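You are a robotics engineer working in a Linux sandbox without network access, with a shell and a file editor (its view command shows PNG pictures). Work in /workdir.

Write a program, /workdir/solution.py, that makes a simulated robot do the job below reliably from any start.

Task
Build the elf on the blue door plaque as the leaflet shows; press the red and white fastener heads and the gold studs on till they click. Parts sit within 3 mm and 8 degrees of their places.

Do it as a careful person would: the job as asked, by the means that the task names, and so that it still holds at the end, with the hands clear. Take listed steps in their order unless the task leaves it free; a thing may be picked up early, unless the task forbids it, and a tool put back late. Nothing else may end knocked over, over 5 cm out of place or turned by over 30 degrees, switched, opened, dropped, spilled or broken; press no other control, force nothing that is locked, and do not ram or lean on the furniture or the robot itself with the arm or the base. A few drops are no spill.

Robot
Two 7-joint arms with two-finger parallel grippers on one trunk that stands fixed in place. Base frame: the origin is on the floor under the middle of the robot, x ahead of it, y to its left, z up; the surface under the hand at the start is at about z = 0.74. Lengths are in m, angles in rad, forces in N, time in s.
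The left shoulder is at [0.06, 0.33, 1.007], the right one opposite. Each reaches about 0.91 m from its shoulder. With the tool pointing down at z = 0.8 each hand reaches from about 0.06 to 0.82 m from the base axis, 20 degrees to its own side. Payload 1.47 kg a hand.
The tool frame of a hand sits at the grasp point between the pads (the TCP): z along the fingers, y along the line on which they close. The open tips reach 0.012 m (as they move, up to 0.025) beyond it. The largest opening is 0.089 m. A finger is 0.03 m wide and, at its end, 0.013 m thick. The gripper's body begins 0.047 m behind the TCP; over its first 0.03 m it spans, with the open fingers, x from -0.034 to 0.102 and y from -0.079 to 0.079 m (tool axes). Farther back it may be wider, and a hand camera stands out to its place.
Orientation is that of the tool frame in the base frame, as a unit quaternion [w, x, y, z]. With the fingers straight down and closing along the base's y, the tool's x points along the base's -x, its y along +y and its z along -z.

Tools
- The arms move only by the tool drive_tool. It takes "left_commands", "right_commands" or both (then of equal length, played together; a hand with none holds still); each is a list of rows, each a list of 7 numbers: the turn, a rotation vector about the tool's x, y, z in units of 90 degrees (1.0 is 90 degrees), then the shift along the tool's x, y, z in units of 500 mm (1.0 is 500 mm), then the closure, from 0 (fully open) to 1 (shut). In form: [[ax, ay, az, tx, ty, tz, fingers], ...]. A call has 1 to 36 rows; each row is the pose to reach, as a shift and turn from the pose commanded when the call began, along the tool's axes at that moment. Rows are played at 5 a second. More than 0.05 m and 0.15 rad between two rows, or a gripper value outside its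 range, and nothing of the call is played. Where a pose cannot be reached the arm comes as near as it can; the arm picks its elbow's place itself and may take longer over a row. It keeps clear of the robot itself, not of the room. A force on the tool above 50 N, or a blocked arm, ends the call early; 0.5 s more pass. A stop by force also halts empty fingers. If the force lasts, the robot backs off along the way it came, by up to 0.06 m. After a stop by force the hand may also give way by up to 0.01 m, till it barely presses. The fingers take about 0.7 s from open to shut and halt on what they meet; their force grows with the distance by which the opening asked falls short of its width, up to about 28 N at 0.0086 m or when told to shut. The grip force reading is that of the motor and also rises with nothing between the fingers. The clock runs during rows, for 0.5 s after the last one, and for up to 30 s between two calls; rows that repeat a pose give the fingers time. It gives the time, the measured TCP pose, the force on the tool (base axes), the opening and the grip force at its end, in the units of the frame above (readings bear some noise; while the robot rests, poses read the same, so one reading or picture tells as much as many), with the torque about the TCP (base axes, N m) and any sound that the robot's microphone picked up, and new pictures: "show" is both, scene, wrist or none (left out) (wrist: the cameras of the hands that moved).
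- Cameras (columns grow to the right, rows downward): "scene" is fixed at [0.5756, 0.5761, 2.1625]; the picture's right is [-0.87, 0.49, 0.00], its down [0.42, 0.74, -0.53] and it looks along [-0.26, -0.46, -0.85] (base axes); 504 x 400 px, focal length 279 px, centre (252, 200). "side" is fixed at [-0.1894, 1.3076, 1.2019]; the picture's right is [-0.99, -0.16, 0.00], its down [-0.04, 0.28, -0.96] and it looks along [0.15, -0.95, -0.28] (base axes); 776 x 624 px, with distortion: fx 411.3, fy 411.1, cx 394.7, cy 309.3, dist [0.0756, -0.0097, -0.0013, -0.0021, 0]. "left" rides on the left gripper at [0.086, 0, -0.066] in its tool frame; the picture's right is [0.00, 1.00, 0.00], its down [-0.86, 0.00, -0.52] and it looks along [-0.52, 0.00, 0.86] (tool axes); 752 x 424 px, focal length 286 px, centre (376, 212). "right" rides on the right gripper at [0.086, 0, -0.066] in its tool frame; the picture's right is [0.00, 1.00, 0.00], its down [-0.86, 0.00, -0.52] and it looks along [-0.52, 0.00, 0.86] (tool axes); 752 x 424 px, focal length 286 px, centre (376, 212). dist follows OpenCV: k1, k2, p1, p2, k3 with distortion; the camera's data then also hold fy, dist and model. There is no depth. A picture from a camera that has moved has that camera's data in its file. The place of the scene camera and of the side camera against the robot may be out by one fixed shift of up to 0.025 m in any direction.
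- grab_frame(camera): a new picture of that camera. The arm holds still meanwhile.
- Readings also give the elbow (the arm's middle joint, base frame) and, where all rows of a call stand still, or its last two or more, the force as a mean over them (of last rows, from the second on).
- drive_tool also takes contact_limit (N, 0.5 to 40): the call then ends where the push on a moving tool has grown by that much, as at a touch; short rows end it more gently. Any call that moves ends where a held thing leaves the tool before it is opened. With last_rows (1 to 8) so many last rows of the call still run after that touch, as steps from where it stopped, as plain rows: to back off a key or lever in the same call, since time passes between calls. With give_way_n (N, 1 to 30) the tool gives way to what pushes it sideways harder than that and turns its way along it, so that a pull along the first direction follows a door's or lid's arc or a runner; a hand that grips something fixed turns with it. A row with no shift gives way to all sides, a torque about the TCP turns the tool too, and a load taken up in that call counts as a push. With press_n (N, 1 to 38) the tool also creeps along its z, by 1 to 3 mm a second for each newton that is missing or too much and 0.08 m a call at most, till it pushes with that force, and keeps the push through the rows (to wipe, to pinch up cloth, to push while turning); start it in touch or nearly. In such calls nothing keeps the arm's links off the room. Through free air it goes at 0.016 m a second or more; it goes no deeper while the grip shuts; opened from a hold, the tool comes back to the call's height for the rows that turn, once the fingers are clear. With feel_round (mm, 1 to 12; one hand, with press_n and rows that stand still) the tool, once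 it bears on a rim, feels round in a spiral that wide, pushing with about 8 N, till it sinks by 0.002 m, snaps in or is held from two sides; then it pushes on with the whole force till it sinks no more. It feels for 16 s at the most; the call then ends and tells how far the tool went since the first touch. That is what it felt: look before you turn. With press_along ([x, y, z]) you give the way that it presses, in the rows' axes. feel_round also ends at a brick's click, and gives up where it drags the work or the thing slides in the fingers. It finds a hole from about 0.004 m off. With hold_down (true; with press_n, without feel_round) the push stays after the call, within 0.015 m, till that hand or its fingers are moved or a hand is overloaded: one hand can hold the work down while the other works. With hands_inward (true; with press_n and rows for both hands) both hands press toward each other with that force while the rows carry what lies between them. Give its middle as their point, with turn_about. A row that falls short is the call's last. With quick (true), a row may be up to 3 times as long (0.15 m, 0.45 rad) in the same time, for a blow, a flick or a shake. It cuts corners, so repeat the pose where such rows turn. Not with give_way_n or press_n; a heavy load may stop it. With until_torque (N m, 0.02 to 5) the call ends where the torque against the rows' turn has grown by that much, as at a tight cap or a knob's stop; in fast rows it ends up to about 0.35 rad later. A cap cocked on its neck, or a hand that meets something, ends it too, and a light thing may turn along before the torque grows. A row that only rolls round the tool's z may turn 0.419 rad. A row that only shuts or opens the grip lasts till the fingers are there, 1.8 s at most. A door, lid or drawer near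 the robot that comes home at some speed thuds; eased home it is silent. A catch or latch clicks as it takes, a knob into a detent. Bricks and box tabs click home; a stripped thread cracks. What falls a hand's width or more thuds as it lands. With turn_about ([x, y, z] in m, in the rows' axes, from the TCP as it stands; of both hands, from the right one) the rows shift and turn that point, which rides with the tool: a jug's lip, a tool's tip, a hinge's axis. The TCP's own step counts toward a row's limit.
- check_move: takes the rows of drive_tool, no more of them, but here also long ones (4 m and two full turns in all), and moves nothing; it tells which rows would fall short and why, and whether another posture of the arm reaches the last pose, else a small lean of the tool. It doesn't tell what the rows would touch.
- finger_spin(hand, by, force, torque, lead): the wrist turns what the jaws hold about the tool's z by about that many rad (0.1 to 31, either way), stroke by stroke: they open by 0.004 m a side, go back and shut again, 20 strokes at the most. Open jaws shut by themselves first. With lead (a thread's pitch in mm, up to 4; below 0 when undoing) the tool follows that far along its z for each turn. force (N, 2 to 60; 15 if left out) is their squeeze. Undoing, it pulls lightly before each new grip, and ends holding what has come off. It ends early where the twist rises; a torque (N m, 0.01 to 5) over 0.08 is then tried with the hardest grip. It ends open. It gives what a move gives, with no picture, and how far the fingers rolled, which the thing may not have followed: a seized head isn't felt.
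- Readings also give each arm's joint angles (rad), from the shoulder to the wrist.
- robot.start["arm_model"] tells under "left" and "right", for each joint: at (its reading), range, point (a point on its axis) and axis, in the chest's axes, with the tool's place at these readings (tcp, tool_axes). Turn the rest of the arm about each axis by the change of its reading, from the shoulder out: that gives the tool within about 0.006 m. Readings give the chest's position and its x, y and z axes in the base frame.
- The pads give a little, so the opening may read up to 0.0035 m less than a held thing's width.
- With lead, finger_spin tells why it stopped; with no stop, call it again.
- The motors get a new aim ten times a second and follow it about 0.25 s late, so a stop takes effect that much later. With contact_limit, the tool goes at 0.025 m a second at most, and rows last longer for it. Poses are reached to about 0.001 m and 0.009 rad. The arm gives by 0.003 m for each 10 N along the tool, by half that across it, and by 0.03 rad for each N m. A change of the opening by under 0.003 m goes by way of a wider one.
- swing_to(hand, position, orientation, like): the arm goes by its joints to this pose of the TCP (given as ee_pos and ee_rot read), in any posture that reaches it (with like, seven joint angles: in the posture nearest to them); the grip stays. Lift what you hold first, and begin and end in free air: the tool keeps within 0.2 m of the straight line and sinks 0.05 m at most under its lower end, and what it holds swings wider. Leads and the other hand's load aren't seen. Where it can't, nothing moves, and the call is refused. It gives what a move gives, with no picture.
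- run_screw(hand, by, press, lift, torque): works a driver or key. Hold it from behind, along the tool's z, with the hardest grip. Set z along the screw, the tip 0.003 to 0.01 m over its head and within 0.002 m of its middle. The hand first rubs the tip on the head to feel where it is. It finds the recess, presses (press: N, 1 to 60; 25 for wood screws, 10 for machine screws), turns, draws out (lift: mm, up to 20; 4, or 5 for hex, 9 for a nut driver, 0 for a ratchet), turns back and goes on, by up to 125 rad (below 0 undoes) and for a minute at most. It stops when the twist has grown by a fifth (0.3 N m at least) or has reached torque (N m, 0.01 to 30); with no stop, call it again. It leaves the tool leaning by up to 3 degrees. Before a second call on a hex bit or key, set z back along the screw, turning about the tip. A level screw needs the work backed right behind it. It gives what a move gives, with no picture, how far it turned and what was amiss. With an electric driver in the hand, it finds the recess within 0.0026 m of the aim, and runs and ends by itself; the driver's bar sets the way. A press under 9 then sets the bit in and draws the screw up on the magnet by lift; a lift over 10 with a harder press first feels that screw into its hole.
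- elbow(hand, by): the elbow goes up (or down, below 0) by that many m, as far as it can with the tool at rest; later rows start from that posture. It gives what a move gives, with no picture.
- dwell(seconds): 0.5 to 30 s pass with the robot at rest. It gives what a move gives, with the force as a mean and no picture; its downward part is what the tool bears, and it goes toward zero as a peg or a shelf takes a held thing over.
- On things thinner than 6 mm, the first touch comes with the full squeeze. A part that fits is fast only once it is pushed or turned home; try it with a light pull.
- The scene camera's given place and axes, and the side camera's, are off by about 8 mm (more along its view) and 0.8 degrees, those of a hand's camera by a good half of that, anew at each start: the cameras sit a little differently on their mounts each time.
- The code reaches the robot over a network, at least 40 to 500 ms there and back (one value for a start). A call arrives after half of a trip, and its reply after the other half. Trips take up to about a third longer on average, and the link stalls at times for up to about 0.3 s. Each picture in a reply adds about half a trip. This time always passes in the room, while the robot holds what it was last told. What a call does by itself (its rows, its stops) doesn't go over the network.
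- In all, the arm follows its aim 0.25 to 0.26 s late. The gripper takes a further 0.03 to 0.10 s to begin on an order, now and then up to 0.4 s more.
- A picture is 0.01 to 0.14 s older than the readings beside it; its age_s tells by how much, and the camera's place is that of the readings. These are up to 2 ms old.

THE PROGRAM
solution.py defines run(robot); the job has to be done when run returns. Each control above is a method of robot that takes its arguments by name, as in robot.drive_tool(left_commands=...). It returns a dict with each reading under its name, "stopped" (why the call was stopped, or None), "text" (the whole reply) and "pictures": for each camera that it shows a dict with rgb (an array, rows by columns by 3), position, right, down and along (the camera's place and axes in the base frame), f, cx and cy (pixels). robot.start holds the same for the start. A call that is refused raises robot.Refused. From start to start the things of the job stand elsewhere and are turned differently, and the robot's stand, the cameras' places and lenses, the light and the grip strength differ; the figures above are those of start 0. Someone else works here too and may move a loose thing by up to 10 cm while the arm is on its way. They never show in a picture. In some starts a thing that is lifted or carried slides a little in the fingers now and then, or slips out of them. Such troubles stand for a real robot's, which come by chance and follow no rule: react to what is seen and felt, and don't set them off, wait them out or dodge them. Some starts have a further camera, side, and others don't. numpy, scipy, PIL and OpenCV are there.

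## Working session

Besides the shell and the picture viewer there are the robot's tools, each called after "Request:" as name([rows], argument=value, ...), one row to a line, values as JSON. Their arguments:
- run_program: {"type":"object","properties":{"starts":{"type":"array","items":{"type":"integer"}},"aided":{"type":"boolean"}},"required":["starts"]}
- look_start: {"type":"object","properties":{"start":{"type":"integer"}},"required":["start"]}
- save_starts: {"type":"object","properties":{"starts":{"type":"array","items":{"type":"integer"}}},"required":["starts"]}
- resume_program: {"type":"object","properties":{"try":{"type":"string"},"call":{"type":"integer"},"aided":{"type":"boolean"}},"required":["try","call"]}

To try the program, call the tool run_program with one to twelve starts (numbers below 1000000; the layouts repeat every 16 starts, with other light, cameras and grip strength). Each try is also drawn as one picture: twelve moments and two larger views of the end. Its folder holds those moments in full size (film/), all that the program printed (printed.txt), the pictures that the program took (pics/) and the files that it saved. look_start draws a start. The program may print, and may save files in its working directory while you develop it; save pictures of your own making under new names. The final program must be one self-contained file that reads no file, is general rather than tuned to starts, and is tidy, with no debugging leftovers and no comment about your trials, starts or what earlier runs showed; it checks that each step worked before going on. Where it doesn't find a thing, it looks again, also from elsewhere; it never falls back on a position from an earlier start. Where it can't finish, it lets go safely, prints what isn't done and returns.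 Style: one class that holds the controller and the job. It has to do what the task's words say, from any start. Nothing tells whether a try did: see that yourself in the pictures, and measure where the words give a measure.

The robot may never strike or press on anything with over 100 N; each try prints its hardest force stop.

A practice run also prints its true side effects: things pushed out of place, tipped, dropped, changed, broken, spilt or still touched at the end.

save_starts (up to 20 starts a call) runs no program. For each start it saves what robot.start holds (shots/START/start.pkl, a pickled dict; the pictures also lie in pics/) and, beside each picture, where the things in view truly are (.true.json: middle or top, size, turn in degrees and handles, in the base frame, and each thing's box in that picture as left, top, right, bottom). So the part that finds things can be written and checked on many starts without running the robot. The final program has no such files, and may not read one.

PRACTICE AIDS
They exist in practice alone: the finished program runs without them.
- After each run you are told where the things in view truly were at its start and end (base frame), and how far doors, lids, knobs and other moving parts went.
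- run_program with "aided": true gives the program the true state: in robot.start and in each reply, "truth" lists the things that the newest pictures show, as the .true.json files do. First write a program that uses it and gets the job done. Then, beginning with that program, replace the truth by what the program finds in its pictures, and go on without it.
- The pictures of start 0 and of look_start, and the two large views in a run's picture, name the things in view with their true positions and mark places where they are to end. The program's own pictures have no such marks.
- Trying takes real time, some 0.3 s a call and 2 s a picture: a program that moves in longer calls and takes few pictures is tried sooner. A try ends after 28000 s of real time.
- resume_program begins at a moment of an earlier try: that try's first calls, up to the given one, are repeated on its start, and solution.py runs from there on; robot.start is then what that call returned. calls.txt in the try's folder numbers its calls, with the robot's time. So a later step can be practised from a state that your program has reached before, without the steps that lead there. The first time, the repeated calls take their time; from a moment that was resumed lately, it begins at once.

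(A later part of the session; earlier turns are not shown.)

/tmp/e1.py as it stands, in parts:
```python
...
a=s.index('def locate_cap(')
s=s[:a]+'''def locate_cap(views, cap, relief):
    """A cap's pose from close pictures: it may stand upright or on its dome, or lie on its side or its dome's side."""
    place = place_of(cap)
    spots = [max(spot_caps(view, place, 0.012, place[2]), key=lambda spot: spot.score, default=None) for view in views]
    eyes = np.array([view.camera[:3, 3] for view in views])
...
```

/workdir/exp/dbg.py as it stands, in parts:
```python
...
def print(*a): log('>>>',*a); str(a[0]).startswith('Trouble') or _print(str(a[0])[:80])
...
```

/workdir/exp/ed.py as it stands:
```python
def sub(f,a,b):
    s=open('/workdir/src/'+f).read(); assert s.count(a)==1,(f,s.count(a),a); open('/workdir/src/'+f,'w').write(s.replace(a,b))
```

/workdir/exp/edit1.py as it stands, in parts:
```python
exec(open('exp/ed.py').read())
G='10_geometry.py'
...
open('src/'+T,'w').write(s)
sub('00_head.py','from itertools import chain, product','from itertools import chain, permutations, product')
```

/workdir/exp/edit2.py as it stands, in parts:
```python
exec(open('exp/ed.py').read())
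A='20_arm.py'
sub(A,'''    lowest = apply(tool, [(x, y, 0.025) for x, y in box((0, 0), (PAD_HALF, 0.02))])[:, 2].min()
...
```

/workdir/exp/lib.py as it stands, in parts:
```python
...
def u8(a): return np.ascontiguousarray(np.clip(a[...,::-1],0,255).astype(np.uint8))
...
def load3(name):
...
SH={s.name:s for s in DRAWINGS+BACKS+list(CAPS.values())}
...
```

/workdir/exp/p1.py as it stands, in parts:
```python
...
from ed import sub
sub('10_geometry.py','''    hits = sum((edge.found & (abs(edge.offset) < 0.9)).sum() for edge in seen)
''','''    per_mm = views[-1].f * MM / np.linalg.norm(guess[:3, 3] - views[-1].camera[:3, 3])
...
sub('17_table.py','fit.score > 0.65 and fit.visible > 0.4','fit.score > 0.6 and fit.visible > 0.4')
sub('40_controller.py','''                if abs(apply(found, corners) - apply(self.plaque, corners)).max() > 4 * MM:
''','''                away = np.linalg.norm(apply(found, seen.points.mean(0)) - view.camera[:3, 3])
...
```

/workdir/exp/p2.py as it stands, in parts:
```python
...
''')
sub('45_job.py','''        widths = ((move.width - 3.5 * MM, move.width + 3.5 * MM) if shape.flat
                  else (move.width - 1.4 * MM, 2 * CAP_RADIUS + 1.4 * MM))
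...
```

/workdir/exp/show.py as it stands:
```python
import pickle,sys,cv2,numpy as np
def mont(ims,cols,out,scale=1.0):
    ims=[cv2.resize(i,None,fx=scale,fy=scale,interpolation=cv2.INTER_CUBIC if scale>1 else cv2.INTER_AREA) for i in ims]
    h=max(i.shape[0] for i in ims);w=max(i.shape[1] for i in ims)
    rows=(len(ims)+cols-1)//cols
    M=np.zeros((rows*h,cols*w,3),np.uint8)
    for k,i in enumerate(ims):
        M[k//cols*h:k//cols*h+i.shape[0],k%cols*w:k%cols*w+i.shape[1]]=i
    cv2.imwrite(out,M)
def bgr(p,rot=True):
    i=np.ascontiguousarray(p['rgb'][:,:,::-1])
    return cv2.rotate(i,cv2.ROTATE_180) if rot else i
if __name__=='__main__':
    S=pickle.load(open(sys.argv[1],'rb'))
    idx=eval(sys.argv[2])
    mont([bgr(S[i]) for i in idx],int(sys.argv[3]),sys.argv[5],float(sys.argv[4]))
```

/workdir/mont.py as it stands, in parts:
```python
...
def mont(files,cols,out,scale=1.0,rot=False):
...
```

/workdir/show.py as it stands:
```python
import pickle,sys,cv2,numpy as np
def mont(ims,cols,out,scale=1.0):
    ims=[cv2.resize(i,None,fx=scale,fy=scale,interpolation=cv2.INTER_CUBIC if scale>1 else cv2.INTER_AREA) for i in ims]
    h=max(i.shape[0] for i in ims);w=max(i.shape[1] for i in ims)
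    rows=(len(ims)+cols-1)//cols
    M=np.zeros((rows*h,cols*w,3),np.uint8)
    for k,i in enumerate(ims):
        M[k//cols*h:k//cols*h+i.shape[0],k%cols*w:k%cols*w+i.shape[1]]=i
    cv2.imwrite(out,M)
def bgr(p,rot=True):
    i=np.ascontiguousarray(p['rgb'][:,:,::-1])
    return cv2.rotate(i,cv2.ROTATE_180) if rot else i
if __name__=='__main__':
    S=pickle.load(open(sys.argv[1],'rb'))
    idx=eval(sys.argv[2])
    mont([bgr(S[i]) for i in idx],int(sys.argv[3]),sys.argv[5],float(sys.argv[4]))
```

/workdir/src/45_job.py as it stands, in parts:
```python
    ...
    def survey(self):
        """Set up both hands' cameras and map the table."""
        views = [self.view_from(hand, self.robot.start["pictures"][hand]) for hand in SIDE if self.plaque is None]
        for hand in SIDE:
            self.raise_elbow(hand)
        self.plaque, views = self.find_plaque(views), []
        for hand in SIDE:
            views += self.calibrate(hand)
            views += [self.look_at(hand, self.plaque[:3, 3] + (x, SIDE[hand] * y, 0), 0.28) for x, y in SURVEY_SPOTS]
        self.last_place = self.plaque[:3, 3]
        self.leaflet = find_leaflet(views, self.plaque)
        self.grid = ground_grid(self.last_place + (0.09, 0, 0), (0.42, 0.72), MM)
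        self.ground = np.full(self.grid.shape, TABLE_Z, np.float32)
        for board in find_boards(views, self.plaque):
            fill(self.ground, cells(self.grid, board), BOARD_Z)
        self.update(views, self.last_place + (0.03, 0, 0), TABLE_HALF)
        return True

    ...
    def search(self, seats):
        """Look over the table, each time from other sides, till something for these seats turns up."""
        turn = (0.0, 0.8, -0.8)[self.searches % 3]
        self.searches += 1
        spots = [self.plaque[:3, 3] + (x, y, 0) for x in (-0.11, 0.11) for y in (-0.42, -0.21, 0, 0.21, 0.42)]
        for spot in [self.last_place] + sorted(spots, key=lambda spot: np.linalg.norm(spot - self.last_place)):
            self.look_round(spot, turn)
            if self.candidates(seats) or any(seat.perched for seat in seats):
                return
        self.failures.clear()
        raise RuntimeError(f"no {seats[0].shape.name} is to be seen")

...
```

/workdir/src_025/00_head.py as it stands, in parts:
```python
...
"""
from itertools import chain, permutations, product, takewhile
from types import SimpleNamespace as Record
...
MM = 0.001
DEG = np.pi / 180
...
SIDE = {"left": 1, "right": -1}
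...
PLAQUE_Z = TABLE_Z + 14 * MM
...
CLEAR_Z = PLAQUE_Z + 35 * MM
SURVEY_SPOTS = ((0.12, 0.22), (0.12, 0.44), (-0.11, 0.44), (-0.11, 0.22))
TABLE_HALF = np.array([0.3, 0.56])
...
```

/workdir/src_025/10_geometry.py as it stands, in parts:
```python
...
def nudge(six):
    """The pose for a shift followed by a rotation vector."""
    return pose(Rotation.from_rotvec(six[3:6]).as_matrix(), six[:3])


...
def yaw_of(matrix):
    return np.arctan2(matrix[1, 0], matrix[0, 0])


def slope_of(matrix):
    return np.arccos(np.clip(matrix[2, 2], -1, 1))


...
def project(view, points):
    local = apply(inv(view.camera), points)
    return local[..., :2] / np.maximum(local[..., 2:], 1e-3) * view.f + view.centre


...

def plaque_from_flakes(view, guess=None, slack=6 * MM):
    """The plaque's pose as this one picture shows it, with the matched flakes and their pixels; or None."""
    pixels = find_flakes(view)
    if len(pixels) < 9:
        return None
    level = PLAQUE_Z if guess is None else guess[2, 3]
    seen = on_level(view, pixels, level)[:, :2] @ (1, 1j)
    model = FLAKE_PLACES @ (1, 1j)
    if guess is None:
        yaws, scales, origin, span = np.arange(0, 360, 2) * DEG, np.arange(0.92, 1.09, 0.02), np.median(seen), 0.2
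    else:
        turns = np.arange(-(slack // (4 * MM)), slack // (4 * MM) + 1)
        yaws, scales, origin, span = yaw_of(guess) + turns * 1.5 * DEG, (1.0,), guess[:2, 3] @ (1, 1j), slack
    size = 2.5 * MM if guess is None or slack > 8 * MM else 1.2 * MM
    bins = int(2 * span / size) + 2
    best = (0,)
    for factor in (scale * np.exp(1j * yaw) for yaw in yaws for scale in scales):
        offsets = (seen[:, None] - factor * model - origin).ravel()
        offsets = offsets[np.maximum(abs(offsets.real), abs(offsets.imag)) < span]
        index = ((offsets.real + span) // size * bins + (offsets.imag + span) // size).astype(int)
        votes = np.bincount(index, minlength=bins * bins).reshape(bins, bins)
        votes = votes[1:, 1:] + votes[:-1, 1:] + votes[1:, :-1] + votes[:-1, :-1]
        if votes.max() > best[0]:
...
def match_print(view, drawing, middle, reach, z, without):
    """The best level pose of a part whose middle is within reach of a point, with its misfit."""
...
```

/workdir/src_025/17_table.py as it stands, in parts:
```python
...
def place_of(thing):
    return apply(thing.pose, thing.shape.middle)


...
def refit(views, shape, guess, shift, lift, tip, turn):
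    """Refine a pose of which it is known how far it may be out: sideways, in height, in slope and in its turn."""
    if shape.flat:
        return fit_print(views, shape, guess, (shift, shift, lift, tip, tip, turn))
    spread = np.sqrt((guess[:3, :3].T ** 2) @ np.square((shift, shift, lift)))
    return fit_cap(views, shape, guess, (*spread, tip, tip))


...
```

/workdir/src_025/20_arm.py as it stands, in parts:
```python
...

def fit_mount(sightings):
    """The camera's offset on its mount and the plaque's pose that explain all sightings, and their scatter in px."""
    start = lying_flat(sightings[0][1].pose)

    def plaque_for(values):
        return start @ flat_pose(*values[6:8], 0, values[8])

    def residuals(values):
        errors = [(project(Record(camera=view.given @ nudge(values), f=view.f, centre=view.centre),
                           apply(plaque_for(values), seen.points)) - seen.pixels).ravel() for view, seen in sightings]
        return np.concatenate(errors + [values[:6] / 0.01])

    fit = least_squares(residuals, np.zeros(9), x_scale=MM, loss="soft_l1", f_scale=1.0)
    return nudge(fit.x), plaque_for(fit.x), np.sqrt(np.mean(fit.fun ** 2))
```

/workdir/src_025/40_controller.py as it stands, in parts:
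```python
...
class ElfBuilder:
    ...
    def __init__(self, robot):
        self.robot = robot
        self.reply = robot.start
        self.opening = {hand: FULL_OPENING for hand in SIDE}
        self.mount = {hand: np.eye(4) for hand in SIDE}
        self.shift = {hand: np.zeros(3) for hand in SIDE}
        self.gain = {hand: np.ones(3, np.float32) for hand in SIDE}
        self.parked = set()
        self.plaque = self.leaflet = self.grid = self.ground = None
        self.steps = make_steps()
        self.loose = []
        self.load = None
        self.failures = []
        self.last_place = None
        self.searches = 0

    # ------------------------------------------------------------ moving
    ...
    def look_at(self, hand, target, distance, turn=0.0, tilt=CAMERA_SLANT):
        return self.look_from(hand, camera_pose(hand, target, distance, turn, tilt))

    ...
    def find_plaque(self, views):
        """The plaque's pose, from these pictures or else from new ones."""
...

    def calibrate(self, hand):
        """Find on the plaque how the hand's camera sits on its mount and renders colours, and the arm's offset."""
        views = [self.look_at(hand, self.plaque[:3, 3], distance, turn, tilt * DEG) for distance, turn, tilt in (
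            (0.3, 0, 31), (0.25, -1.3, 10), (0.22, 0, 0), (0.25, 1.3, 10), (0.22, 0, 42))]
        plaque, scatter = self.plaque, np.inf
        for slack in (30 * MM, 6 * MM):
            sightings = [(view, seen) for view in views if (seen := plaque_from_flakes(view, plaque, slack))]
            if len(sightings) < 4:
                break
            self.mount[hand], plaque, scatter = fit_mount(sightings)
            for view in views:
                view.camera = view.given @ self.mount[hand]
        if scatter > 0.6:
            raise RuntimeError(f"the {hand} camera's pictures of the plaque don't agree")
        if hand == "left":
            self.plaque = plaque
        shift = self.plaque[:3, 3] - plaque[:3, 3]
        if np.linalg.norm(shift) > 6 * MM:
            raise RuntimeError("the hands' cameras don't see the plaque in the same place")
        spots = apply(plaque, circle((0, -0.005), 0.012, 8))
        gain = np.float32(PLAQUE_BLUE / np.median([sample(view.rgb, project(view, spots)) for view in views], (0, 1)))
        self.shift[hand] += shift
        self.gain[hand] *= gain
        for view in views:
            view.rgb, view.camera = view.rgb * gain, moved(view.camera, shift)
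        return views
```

View /workdir/v/a.png

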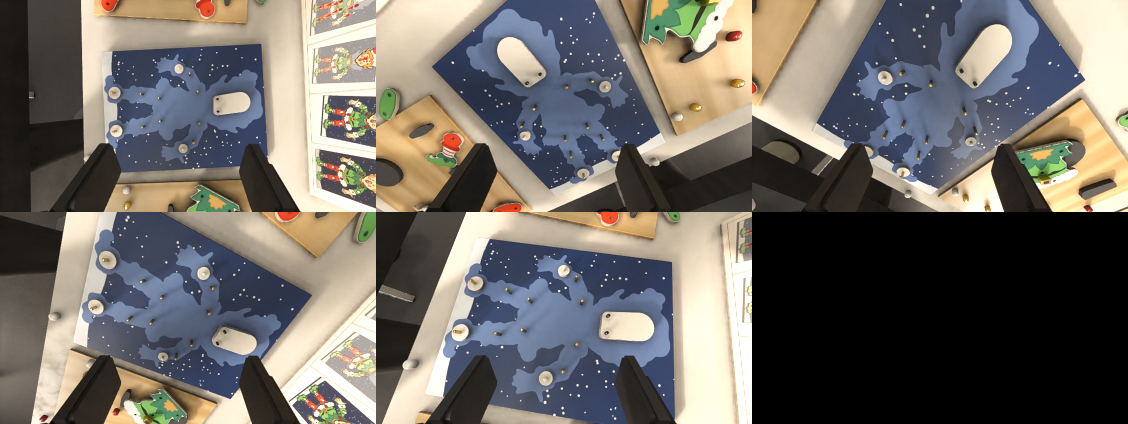

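```bash
cd /workdir; python3 - <<'E'
exec(open('exp/ed.py').read())
sub('10_geometry.py','def plaque_from_flakes(view, guess=None, slack=6 * MM):','def plaque_from_flakes(view, guess=None):')
sub('10_geometry.py','''        yaws, scales, origin, span = np.arange(0, 360, 2) * DEG, np.arange(0.92, 1.09, 0.02), np.median(seen), 0.2
    else:
        turns = np.arange(-(slack // (4 * MM)), slack // (4 * MM) + 1)
        yaws, scales, origin, span = yaw_of(guess) + turns * 1.5 * DEG, (1.0,), guess[:2, 3] @ (1, 1j), slack
    size = 2.5 * MM if guess is None or slack > 8 * MM else 1.2 * MM
''','''        yaws, scales = np.arange(0, 360, 2) * DEG, np.arange(0.88, 1.13, 0.02)
        origin, span, size = np.median(seen), 0.2, 2.5 * MM
    else:
        yaws, scales = yaw_of(guess) + np.array((-1.5, 0, 1.5)) * DEG, (1.0,)
        origin, span, size = guess[:2, 3] @ (1, 1j), 6 * MM, 1.2 * MM
''')
sub('20_arm.py','''def fit_mount(sightings):
''','''def fit_mount(sightings):
''')
s=open('src/20_arm.py').read()
s+='''

def find_mount(views):
    """The camera's offset on its mount and the plaque's pose; the pictures' cameras are set right by it."""
    plaque = None
    for least in (2, 3, 4):
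        sightings = [(view, seen) for view in views if (seen := plaque_from_flakes(view, plaque))]
        if len(sightings) < least:
            raise RuntimeError(f"the {views[0].hand} camera doesn't make out the plaque")
        mount, plaque, scatter = fit_mount(sightings)
        for view in views:
            view.camera = view.given @ mount
    if scatter > 0.6:
        raise RuntimeError(f"the {views[0].hand} camera's pictures of the plaque don't agree")
    return mount, plaque
'''
open('src/20_arm.py','w').write(s)
sub('40_controller.py','''        views = [self.look_at(hand, self.plaque[:3, 3], distance, turn, tilt * DEG) for distance, turn, tilt in (
            (0.3, 0, 31), (0.25, -1.3, 10), (0.22, 0, 0), (0.25, 1.3, 10), (0.22, 0, 42))]
        plaque, scatter = self.plaque, np.inf
        for slack in (30 * MM, 6 * MM):
            sightings = [(view, seen) for view in views if (seen := plaque_from_flakes(view, plaque, slack))]
            if len(sightings) < 4:
                break
            self.mount[hand], plaque, scatter = fit_mount(sightings)
            for view in views:
                view.camera = view.given @ self.mount[hand]
        if scatter > 0.6:
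            raise RuntimeError(f"the {hand} camera's pictures of the plaque don't agree")
''','''        views = [self.look_at(hand, self.plaque[:3, 3], distance, turn + side, tilt * DEG)
                 for distance, turn, tilt in CALIBRATION_VIEWS]
        self.mount[hand], plaque = find_mount(views)
''')
sub('40_controller.py','def calibrate(self, hand):','def calibrate(self, hand, side):')
sub('00_head.py','''SURVEY_SPOTS =''','''CALIBRATION_VIEWS = ((0.3, 0, 31), (0.25, -1.3, 10), (0.22, 0, 0), (0.25, 1.3, 10), (0.22, 0, 42))  # m, rad, degrees
SURVEY_SPOTS =''')
sub('45_job.py','''        self.plaque, views = self.find_plaque(views), []
        for hand in SIDE:
            views += self.calibrate(hand)
''','''        self.plaque, views, turn = self.find_plaque(views), [], next(self.turns) / 2
        for hand in SIDE:
            views += self.calibrate(hand, turn)
''')
sub('40_controller.py','def calibrate(self, hand, side):','def calibrate(self, hand, turn):')
sub('40_controller.py','''distance, turn + side, tilt * DEG)
                 for distance, turn, tilt in''','''distance, turn + more, tilt * DEG)
                 for distance, more, tilt in''')
sub('40_controller.py','        self.searches = 0\n','        self.turns = cycle((0.0, 0.8, -0.8))\n')
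sub('45_job.py','''        turn = (0.0, 0.8, -0.8)[self.searches % 3]
        self.searches += 1
''','''        turn = next(self.turns)
''')
sub('00_head.py','import chain, permutations','import chain, cycle, permutations')
E
cat > exp/cal.py <<'E'
exec(open('exp/lib.py').read())
rng=np.random.default_rng(0); t0=time.time(); n=0
for d in sorted(glob.glob('runs/02[156]*/state.pkl'))[::int(sys.argv[1])]:
    S,st=load3(d.split('/')[1]); row=[]
    for h in SIDE:
        idx=[i for i in range(len(S)) if S.raw[i].hand==h][:5]
        for extra in (0,1):
            V=[S[i] for i in idx]; E=np.eye(4)
            if extra: E=st.mount[h]@nudge(np.r_[rng.choice((-8,8),2),rng.choice((-18,18)),rng.choice((-16,16),3)]*MM)
            for v in V: v.given=v.given@E; v.camera=v.given; v.rgb=v.rgb/st.gain[h]
            try: m,p=find_mount(V); row.append('%.1f'%(np.linalg.norm((E@m-st.mount[h])[:3,3])*1e3))
            except RuntimeError as e: row.append('FAIL '+str(e)[-20:])
            n+=1
    print(d[5:-10],*row,end=' | ',flush=True)
print((time.time()-t0)/n)
E
T=550 ./py exp/cal.py 1
```

```text
021_start106 0.8 0.8 0.6 0.7 | 021_start108 0.8 0.8 0.8 0.8 | 021_start110 1.3 1.3 1.4 1.3 | 021_start97 1.3 1.3 1.1 1.0 | 025_start114 0.0 0.0 0.0 0.0 | 025_start115 0.0 0.0 0.0 0.0 | 025_start117 0.0 0.1 0.0 0.0 | 025_start118 0.0 0.1 0.0 0.0 | 025_start120 0.0 0.1 0.0 0.0 | 025_start123 0.0 0.1 0.0 0.0 | 025_start124 0.0 0.1 0.0 0.0 | 025_start127 0.0 0.0 0.0 0.0 | 026_start128 0.0 0.0 0.0 0.1 | 026_start129 0.0 0.0 0.0 0.0 | 026_start132 0.0 0.1 0.0 0.1 | 026_start135 0.0 0.0 0.0 0.0 | 026_start137 0.7 0.7 11.3 11.3 | 026_start138 0.0 0.1 0.0 0.1 | 026_start141 0.0 0.1 0.0 0.0 | 026_start142 0.0 0.1 0.0 0.1 | 6.365281802415848
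```

```bash
cd /workdir; sed -n '/^def paint_spots/,/^def find_caps/p' src/17_table.py; sed -n '/^def match_print/,$p' src/10_geometry.py
```

```text
def paint_spots(view):
    """Where the picture shows patches of the parts' red or green: place and area of each."""
    colour = tint(view.rgb)[..., 0]
    spots = []
    for mask in (colour > 0.2, colour < -0.07):
        mask = cv2.morphologyEx(np.uint8(mask & (view.free > 0)), cv2.MORPH_OPEN, disc(1))
        _, _, boxes, middles = cv2.connectedComponentsWithStats(mask)
        places = on_level(view, middles[1:], PLAQUE_Z)
        depths = apply(inv(view.camera), places)[:, 2]
        areas = boxes[1:, 4] * (depths / view.f) ** 2 * depths / (view.camera[2, 3] - PLAQUE_Z)
        spots += [(place, area) for place, area in zip(places, areas) if 260 * MM ** 2 < area < 0.012]
    return spots


def hole_spots(view):
    """Where the picture shows dark dots on plain card, taken to lie at the plaque's height."""
    shade = cv2.GaussianBlur(view.rgb[..., 2], (0, 0), 1.3)
    dark = (shade == cv2.erode(shade, disc(4))) & (shade < 0.75 * cv2.morphologyEx(shade, cv2.MORPH_CLOSE, disc(7)))
    spots = []
    for place in on_level(view, np.argwhere(dark & (view.free > 0))[:, ::-1], PLAQUE_Z):
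        ring = cap_tones(view, place, ((5.2, 12),))
        if sees(view, place) and abs(tint(ring)).max() < 0.055 and ring[:, 2].min() > max(0.75 * ring[:, 2].max(), 60):
            spots.append(place)
    return spots


def find_prints(views, wanted, middle, half, known):
    """Fits of the parts that lie face up, found by their paint."""
    spots = [(np.linalg.norm(place - view.camera[:3, 3]), place, area, view) for view in views
             for place, area in paint_spots(view) if (abs(place - middle)[:2] < half).all() and sees(view, place)]
    fits = []
    for _, place, area, view in sorted(spots, key=lambda spot: spot[0]):
        sure = [fit for fit in fits if fit.score > 0.85]
        if any(covers(thing, place, 4 * MM) for thing in known + sure):
            continue
        left = [drawing for drawing in DRAWINGS
                if count_of(drawing, wanted) > count_of(drawing, sure) and area < 1.3 * drawing.area]
        matches = [match_print(view, drawing, place, drawing.reach * 0.75, PLAQUE_Z, known + sure) for drawing in left]
        tries = [fit_print([view], match.shape, match.pose) for match in matches if match.misfit < 0.17]
        tries = [fit for fit in tries if fit.score > 0.55 and fit.visible > 0.6]
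        if tries:
            best = best_of(tries)
            fits.append(Record(shape=best.shape, pose=fit_in_space(views, view, best).pose, score=best.score))
    return fits


def find_strays(views, missing, middle, half, known):
    """Fits of parts that have gone missing; they may lie on others, so their print is sought all over the stretch."""
    fits = []
    for drawing, view in product(DRAWINGS, views):
        if count_of(drawing, missing):
            twins = [thing for thing in known if thing.shape.kind == drawing.kind]
            matches = [match_print(view, drawing, middle, half, PLAQUE_Z + z * MM, twins) for z in (0, 12, 24)]
            fit = best_of(refit([view], drawing, match.pose, 0.02, 0.01, 0.3, 0.5) for match in matches)
            if fit.score > 0.55 and fit.visible > 0.6 and all(distance(fit, twin) > 8 * MM for twin in twins):
                fits.append(Record(shape=drawing, pose=fit_in_space(views, view, fit).pose, score=fit.score))
    return fits


def find_backs(views, wanted, middle, half):
    """Fits of the parts that lie face down, found by pairs of their holes."""
    backs, fits = [back for back in BACKS if count_of(back, wanted)], []
    for view in views if backs else ():
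        eye = view.camera[:3, 3]
        spots = [place for place in hole_spots(view) if (abs(place - middle)[:2] < half + 0.03).all()]
        for (first, second), back in product(permutations(spots, 2), backs):
            span, seen = back.holes[1] - back.holes[0], (second - first)[:2]
            between = eye + ((first + second) / 2 - eye) * np.linalg.norm(span) / np.linalg.norm(seen)
            if -0.035 < between[2] - PLAQUE_Z < 0.035:
                guess = flat_pose(*between, np.arctan2(*seen[::-1]) - np.arctan2(*span[::-1]))
                fit = fit_print([view], back, guess @ pose(None, (*-back.holes[:2].mean(0), 0)))
                if fit.score > 0.6 and fit.visible > 0.6:
                    fits.append(Record(shape=back, pose=fit_in_space(views, view, fit).pose, score=fit.score))
    return fits


def surest(fits, wanted):
    """The best of these fits that lie apart, no more of each shape than are wanted."""
    found = []
    for fit in sorted(fits, key=lambda fit: -fit.score):
        spare = count_of(fit.shape, wanted) > count_of(fit.shape, found)
        if spare and fit.score > 0.6 and not any(covers(other, place_of(fit)) for other in found):
            found.append(fit)
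    return found


def find_parts(views, wanted, middle, half, known):
    """Flat parts in a stretch of the table, other than the known ones; wanted lists the seats that need one."""
    return surest(find_prints(views, wanted, middle, half, known) + find_backs(views, wanted, middle, half), wanted)


def find_caps(views, middle, half, parts, seated, plaque, leaflet):
def match_print(view, drawing, middle, reach, z, without):
    """The best level pose of a part whose middle is within reach of a point, with its misfit."""
    step = 4 * MM if drawing.knob else 2 * MM
    yaws = np.arange(0, 180 if drawing.symmetric else 360, 10) * DEG
    half = len(stamp(drawing, 0, step)[0]) // 2
    places = ground_grid(middle, reach, step)
    grid = ground_grid(middle, (np.array(places.shape[::-1]) // 2 + half - 0.5) * step, step)
    rgb, seen = from_above(view, grid, z)
    seen = seen.astype(np.uint8)
    for thing in without:
        fill(seen, cells(grid, on_level(view, project(view, apply(thing.pose, thing.shape.outline)), z)), 0)
    looks = appearance(rgb)
    misfits = []
    for yaw in yaws:
        weight, paint = stamp(drawing, round(wrap(yaw) / (2 * DEG)) * 2 * DEG, step)
        image = np.dstack([looks, (looks ** 2).sum(-1), seen]) * seen[..., None]
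        kernel = np.dstack([-2 * paint, np.ones_like(weight), (paint ** 2).sum(-1) - 0.2]) * weight[..., None]
        misfits.append(0.2 + sum(cv2.matchTemplate(np.float32(image[..., part]), np.float32(kernel[..., part]),
                                                   cv2.TM_CCORR) for part in (np.s_[:3], np.s_[3:])))
    turn, row, column = np.unravel_index(np.argmin(misfits), np.shape(misfits))
    found = flat_pose(*places.xy[row, column], z, yaws[turn]) @ pose(None, (*-drawing.middle, 0))
    return Record(shape=drawing, pose=found, misfit=np.min(misfits))


def edge_offsets(view, drawing, part, reach):
    """Look along each edge's normal for the expected change of colour."""
    spots = project(view, apply(part, drawing.points))
    tangents = project(view, apply(part, drawing.points + drawing.normals[:, ::-1] * (-MM, MM))) - spots
    outward = project(view, apply(part, drawing.points + drawing.normals * MM)) - spots
    normals = unit(tangents[:, ::-1] * (-1, 1))
    normals *= np.sign((normals * outward).sum(1))[:, None]
    steps = np.arange(-reach - 1.5, reach + 1.6, 0.5)
    line = spots[:, None] + normals[:, None] * steps[:, None]
    profile = (sample(view.rgb, line) * drawing.axes[:, None]).sum(-1)
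    slope = profile[:, 4:] - profile[:, :-4]
    steps = steps[2:-2]
    peak = np.argmax(slope[:, 1:-1] * (1 - 0.4 * (steps[1:-1] / reach) ** 2), 1) + 1
    before, top, after = (slope[np.arange(len(peak)), peak + k] for k in (-1, 0, 1))
    offset = steps[peak] + 0.5 * np.clip((after - before) / (2 * np.maximum(2 * top - before - after, 1e-6)), -1, 1)
    visible = sample(view.free, spots) > 0.9
    found = visible & (top > 0.2) & (top >= before - 0.02) & (top >= after - 0.02)
    return Record(targets=spots + normals * offset[:, None], normals=normals, offset=offset, visible=visible,
                  found=found)


def fit_print(views, drawing, guess, spread=(0.02, 0.02, 0.008, 0.2, 0.2, 0.5)):
    """Refine a part's pose on the colour edges. spread is how far the guess may be out, in the part's frame."""
    centre = pose(None, (*drawing.middle, 0))
    # Further unknowns: by how many pixels the rim swells, and how far each earlier camera is off against the last.
    trust = 1 / np.r_[spread, 0.15, np.full(3 * len(views) - 3, CAMERA_DOUBT)]
    state = np.zeros(len(trust))

    def at(values):
        part = guess @ centre @ nudge(values) @ inv(centre)
        return [moved(part, shift) for shift in values[7:].reshape(-1, 3)] + [part]

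    def residuals(values, seen):
        return np.concatenate([(((project(view, apply(part, drawing.points)) - edge.targets) * edge.normals).sum(1)
                                + values[6] * drawing.rim)[edge.found]
                               for view, part, edge in zip(views, at(values), seen)])

    for reach in (6, 6, 4, 3, 2, 1.5, 1.5):
        seen = [edge_offsets(view, drawing, part, reach) for view, part in zip(views, at(state))]
        error = residuals(state, seen)
        if len(error) < 25:
            return Record(shape=drawing, pose=guess, score=0.0, visible=0.0)
        slopes = np.stack([(residuals(state + 1e-5 * axis, seen) - error) / 1e-5 for axis in np.eye(len(state))], 1)
        change = np.zeros(len(state))
        for _ in range(4):
            # Neighbouring edge points err alike, so each counts for less than its own scatter would suggest.
            weight = 1 / (1 + ((error + slopes @ change) / (0.22 * reach)) ** 2) ** 2 / (0.45 * reach) ** 2
            normal = slopes.T @ (slopes * weight[:, None]) + np.diag(trust ** 2)
            change = -np.linalg.solve(normal, slopes.T @ (error * weight) + trust ** 2 * state)
        state += change
    seen = [edge_offsets(view, drawing, part, 2) for view, part in zip(views, at(state))]
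    visible = sum(edge.visible.sum() for edge in seen)
    per_mm = views[-1].f * MM / np.linalg.norm(guess[:3, 3] - views[-1].camera[:3, 3])
    hits = sum((edge.found & (abs(edge.offset) < np.clip(0.7 * per_mm, 0.9, 1.25))).sum() for edge in seen)
    return Record(shape=drawing, pose=at(state)[-1], score=hits / max(visible, 1),
                  visible=visible / len(views) / len(drawing.points))
```

```bash
cd /workdir; cat > exp/t1.py <<'E'
exec(open('exp/lib.py').read())
ims=[]
for run,ns,P in(('026_start135',(46,47,65),(.591,-.1,.7727)),('026_start138',(102,103,105),(.613,.088,.7727))):
    S,st=load3(run); sh=SH['thigh']
    for n in ns:
        v=S[n-1]; c=np.int32(project(v,np.array(P))); big=cv2.copyMakeBorder(u8(v.rgb),200,200,200,200,0)
        im=cv2.resize(big[c[1]+120:c[1]+280,c[0]+120:c[0]+280],None,fx=3,fy=3,interpolation=cv2.INTER_CUBIC)
        out=[]
        for z in (0,12,24):
            m=match_print(v,sh,np.array(P),.03,PLAQUE_Z+z*MM,[]); f=refit([v],sh,m.pose,0.02, 0.01, 0.3, 0.5); out.append('%.2f %.2f z%.0f s%.0f'%(m.misfit,f.score,place_of(f)[2]*1e3,slope_of(f.pose)/DEG))
        tr=[t for t in v.truth if 'thigh' in t['name'] and abs(t['centre'][1]-P[1])<.01]; print(run,n,out,[(t['centre'],t['yaw'],t['tilt']) for t in tr]); ims.append(im)
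mont(ims,3,'v/a.png')
E
./py exp/t1.py
```

```text
026_start135 46 ['0.96 0.00 z754 s0', '1.02 0.00 z766 s0', '1.08 0.13 z779 s5'] [([0.591, -0.1, 0.77], 15.0, 59)]
026_start135 47 ['0.24 0.67 z766 s37', '0.31 0.72 z768 s38', '0.40 0.31 z773 s24'] [([0.591, -0.1, 0.77], 15.0, 59)]
026_start135 65 ['0.53 0.14 z753 s0', '0.61 0.17 z766 s4', '0.70 0.18 z777 s6'] [([0.591, -0.1, 0.77], 15.0, 59)]
026_start138 102 ['0.52 0.00 z754 s0', '0.65 0.00 z766 s0', '0.79 0.00 z778 s0'] [([0.613, 0.088, 0.77], -161.0, 60)]
026_start138 103 ['0.04 0.51 z767 s11', '0.04 0.71 z776 s8', '0.08 0.70 z776 s9'] [([0.613, 0.088, 0.77], -161.0, 60)]
026_start138 105 ['0.09 0.78 z771 s23', '0.15 0.78 z772 s23', '0.24 0.78 z773 s23'] [([0.613, 0.088, 0.77], -161.0, 60)]
```

View /workdir/v/a.png

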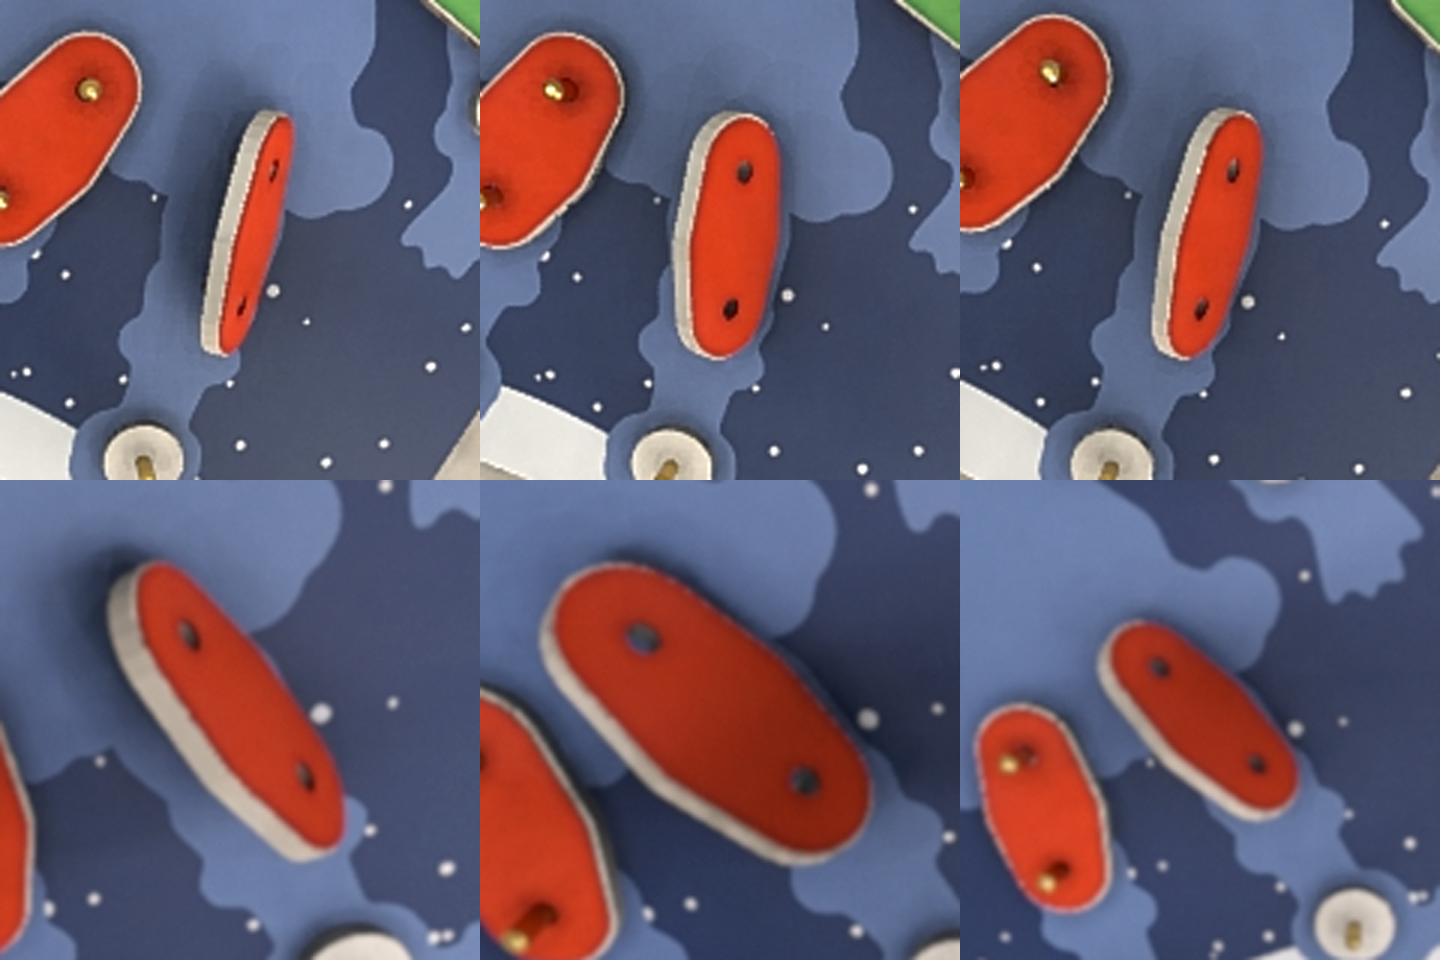

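```bash
cd /workdir; wc -l src/*.py; cat exp/t1.py
```

```text
    82 src/00_head.py
   129 src/05_data.py
   457 src/10_geometry.py
   184 src/15_caps.py
   359 src/17_table.py
   147 src/20_arm.py
   332 src/25_plan.py
   185 src/40_controller.py
   372 src/45_job.py
     4 src/50_run.py
  2251 total
exec(open('exp/lib.py').read())
ims=[]
for run,ns,P in(('026_start135',(46,47,65),(.591,-.1,.7727)),('026_start138',(102,103,105),(.613,.088,.7727))):
    S,st=load3(run); sh=SH['thigh']
    for n in ns:
        v=S[n-1]; c=np.int32(project(v,np.array(P))); big=cv2.copyMakeBorder(u8(v.rgb),200,200,200,200,0)
        im=cv2.resize(big[c[1]+120:c[1]+280,c[0]+120:c[0]+280],None,fx=3,fy=3,interpolation=cv2.INTER_CUBIC)
        out=[]
        for z in (0,12,24):
            m=match_print(v,sh,np.array(P),.03,PLAQUE_Z+z*MM,[]); f=refit([v],sh,m.pose,0.02, 0.01, 0.3, 0.5); out.append('%.2f %.2f z%.0f s%.0f'%(m.misfit,f.score,place_of(f)[2]*1e3,slope_of(f.pose)/DEG))
        tr=[t for t in v.truth if 'thigh' in t['name'] and abs(t['centre'][1]-P[1])<.01]; print(run,n,out,[(t['centre'],t['yaw'],t['tilt']) for t in tr]); ims.append(im)
mont(ims,3,'v/a.png')
```

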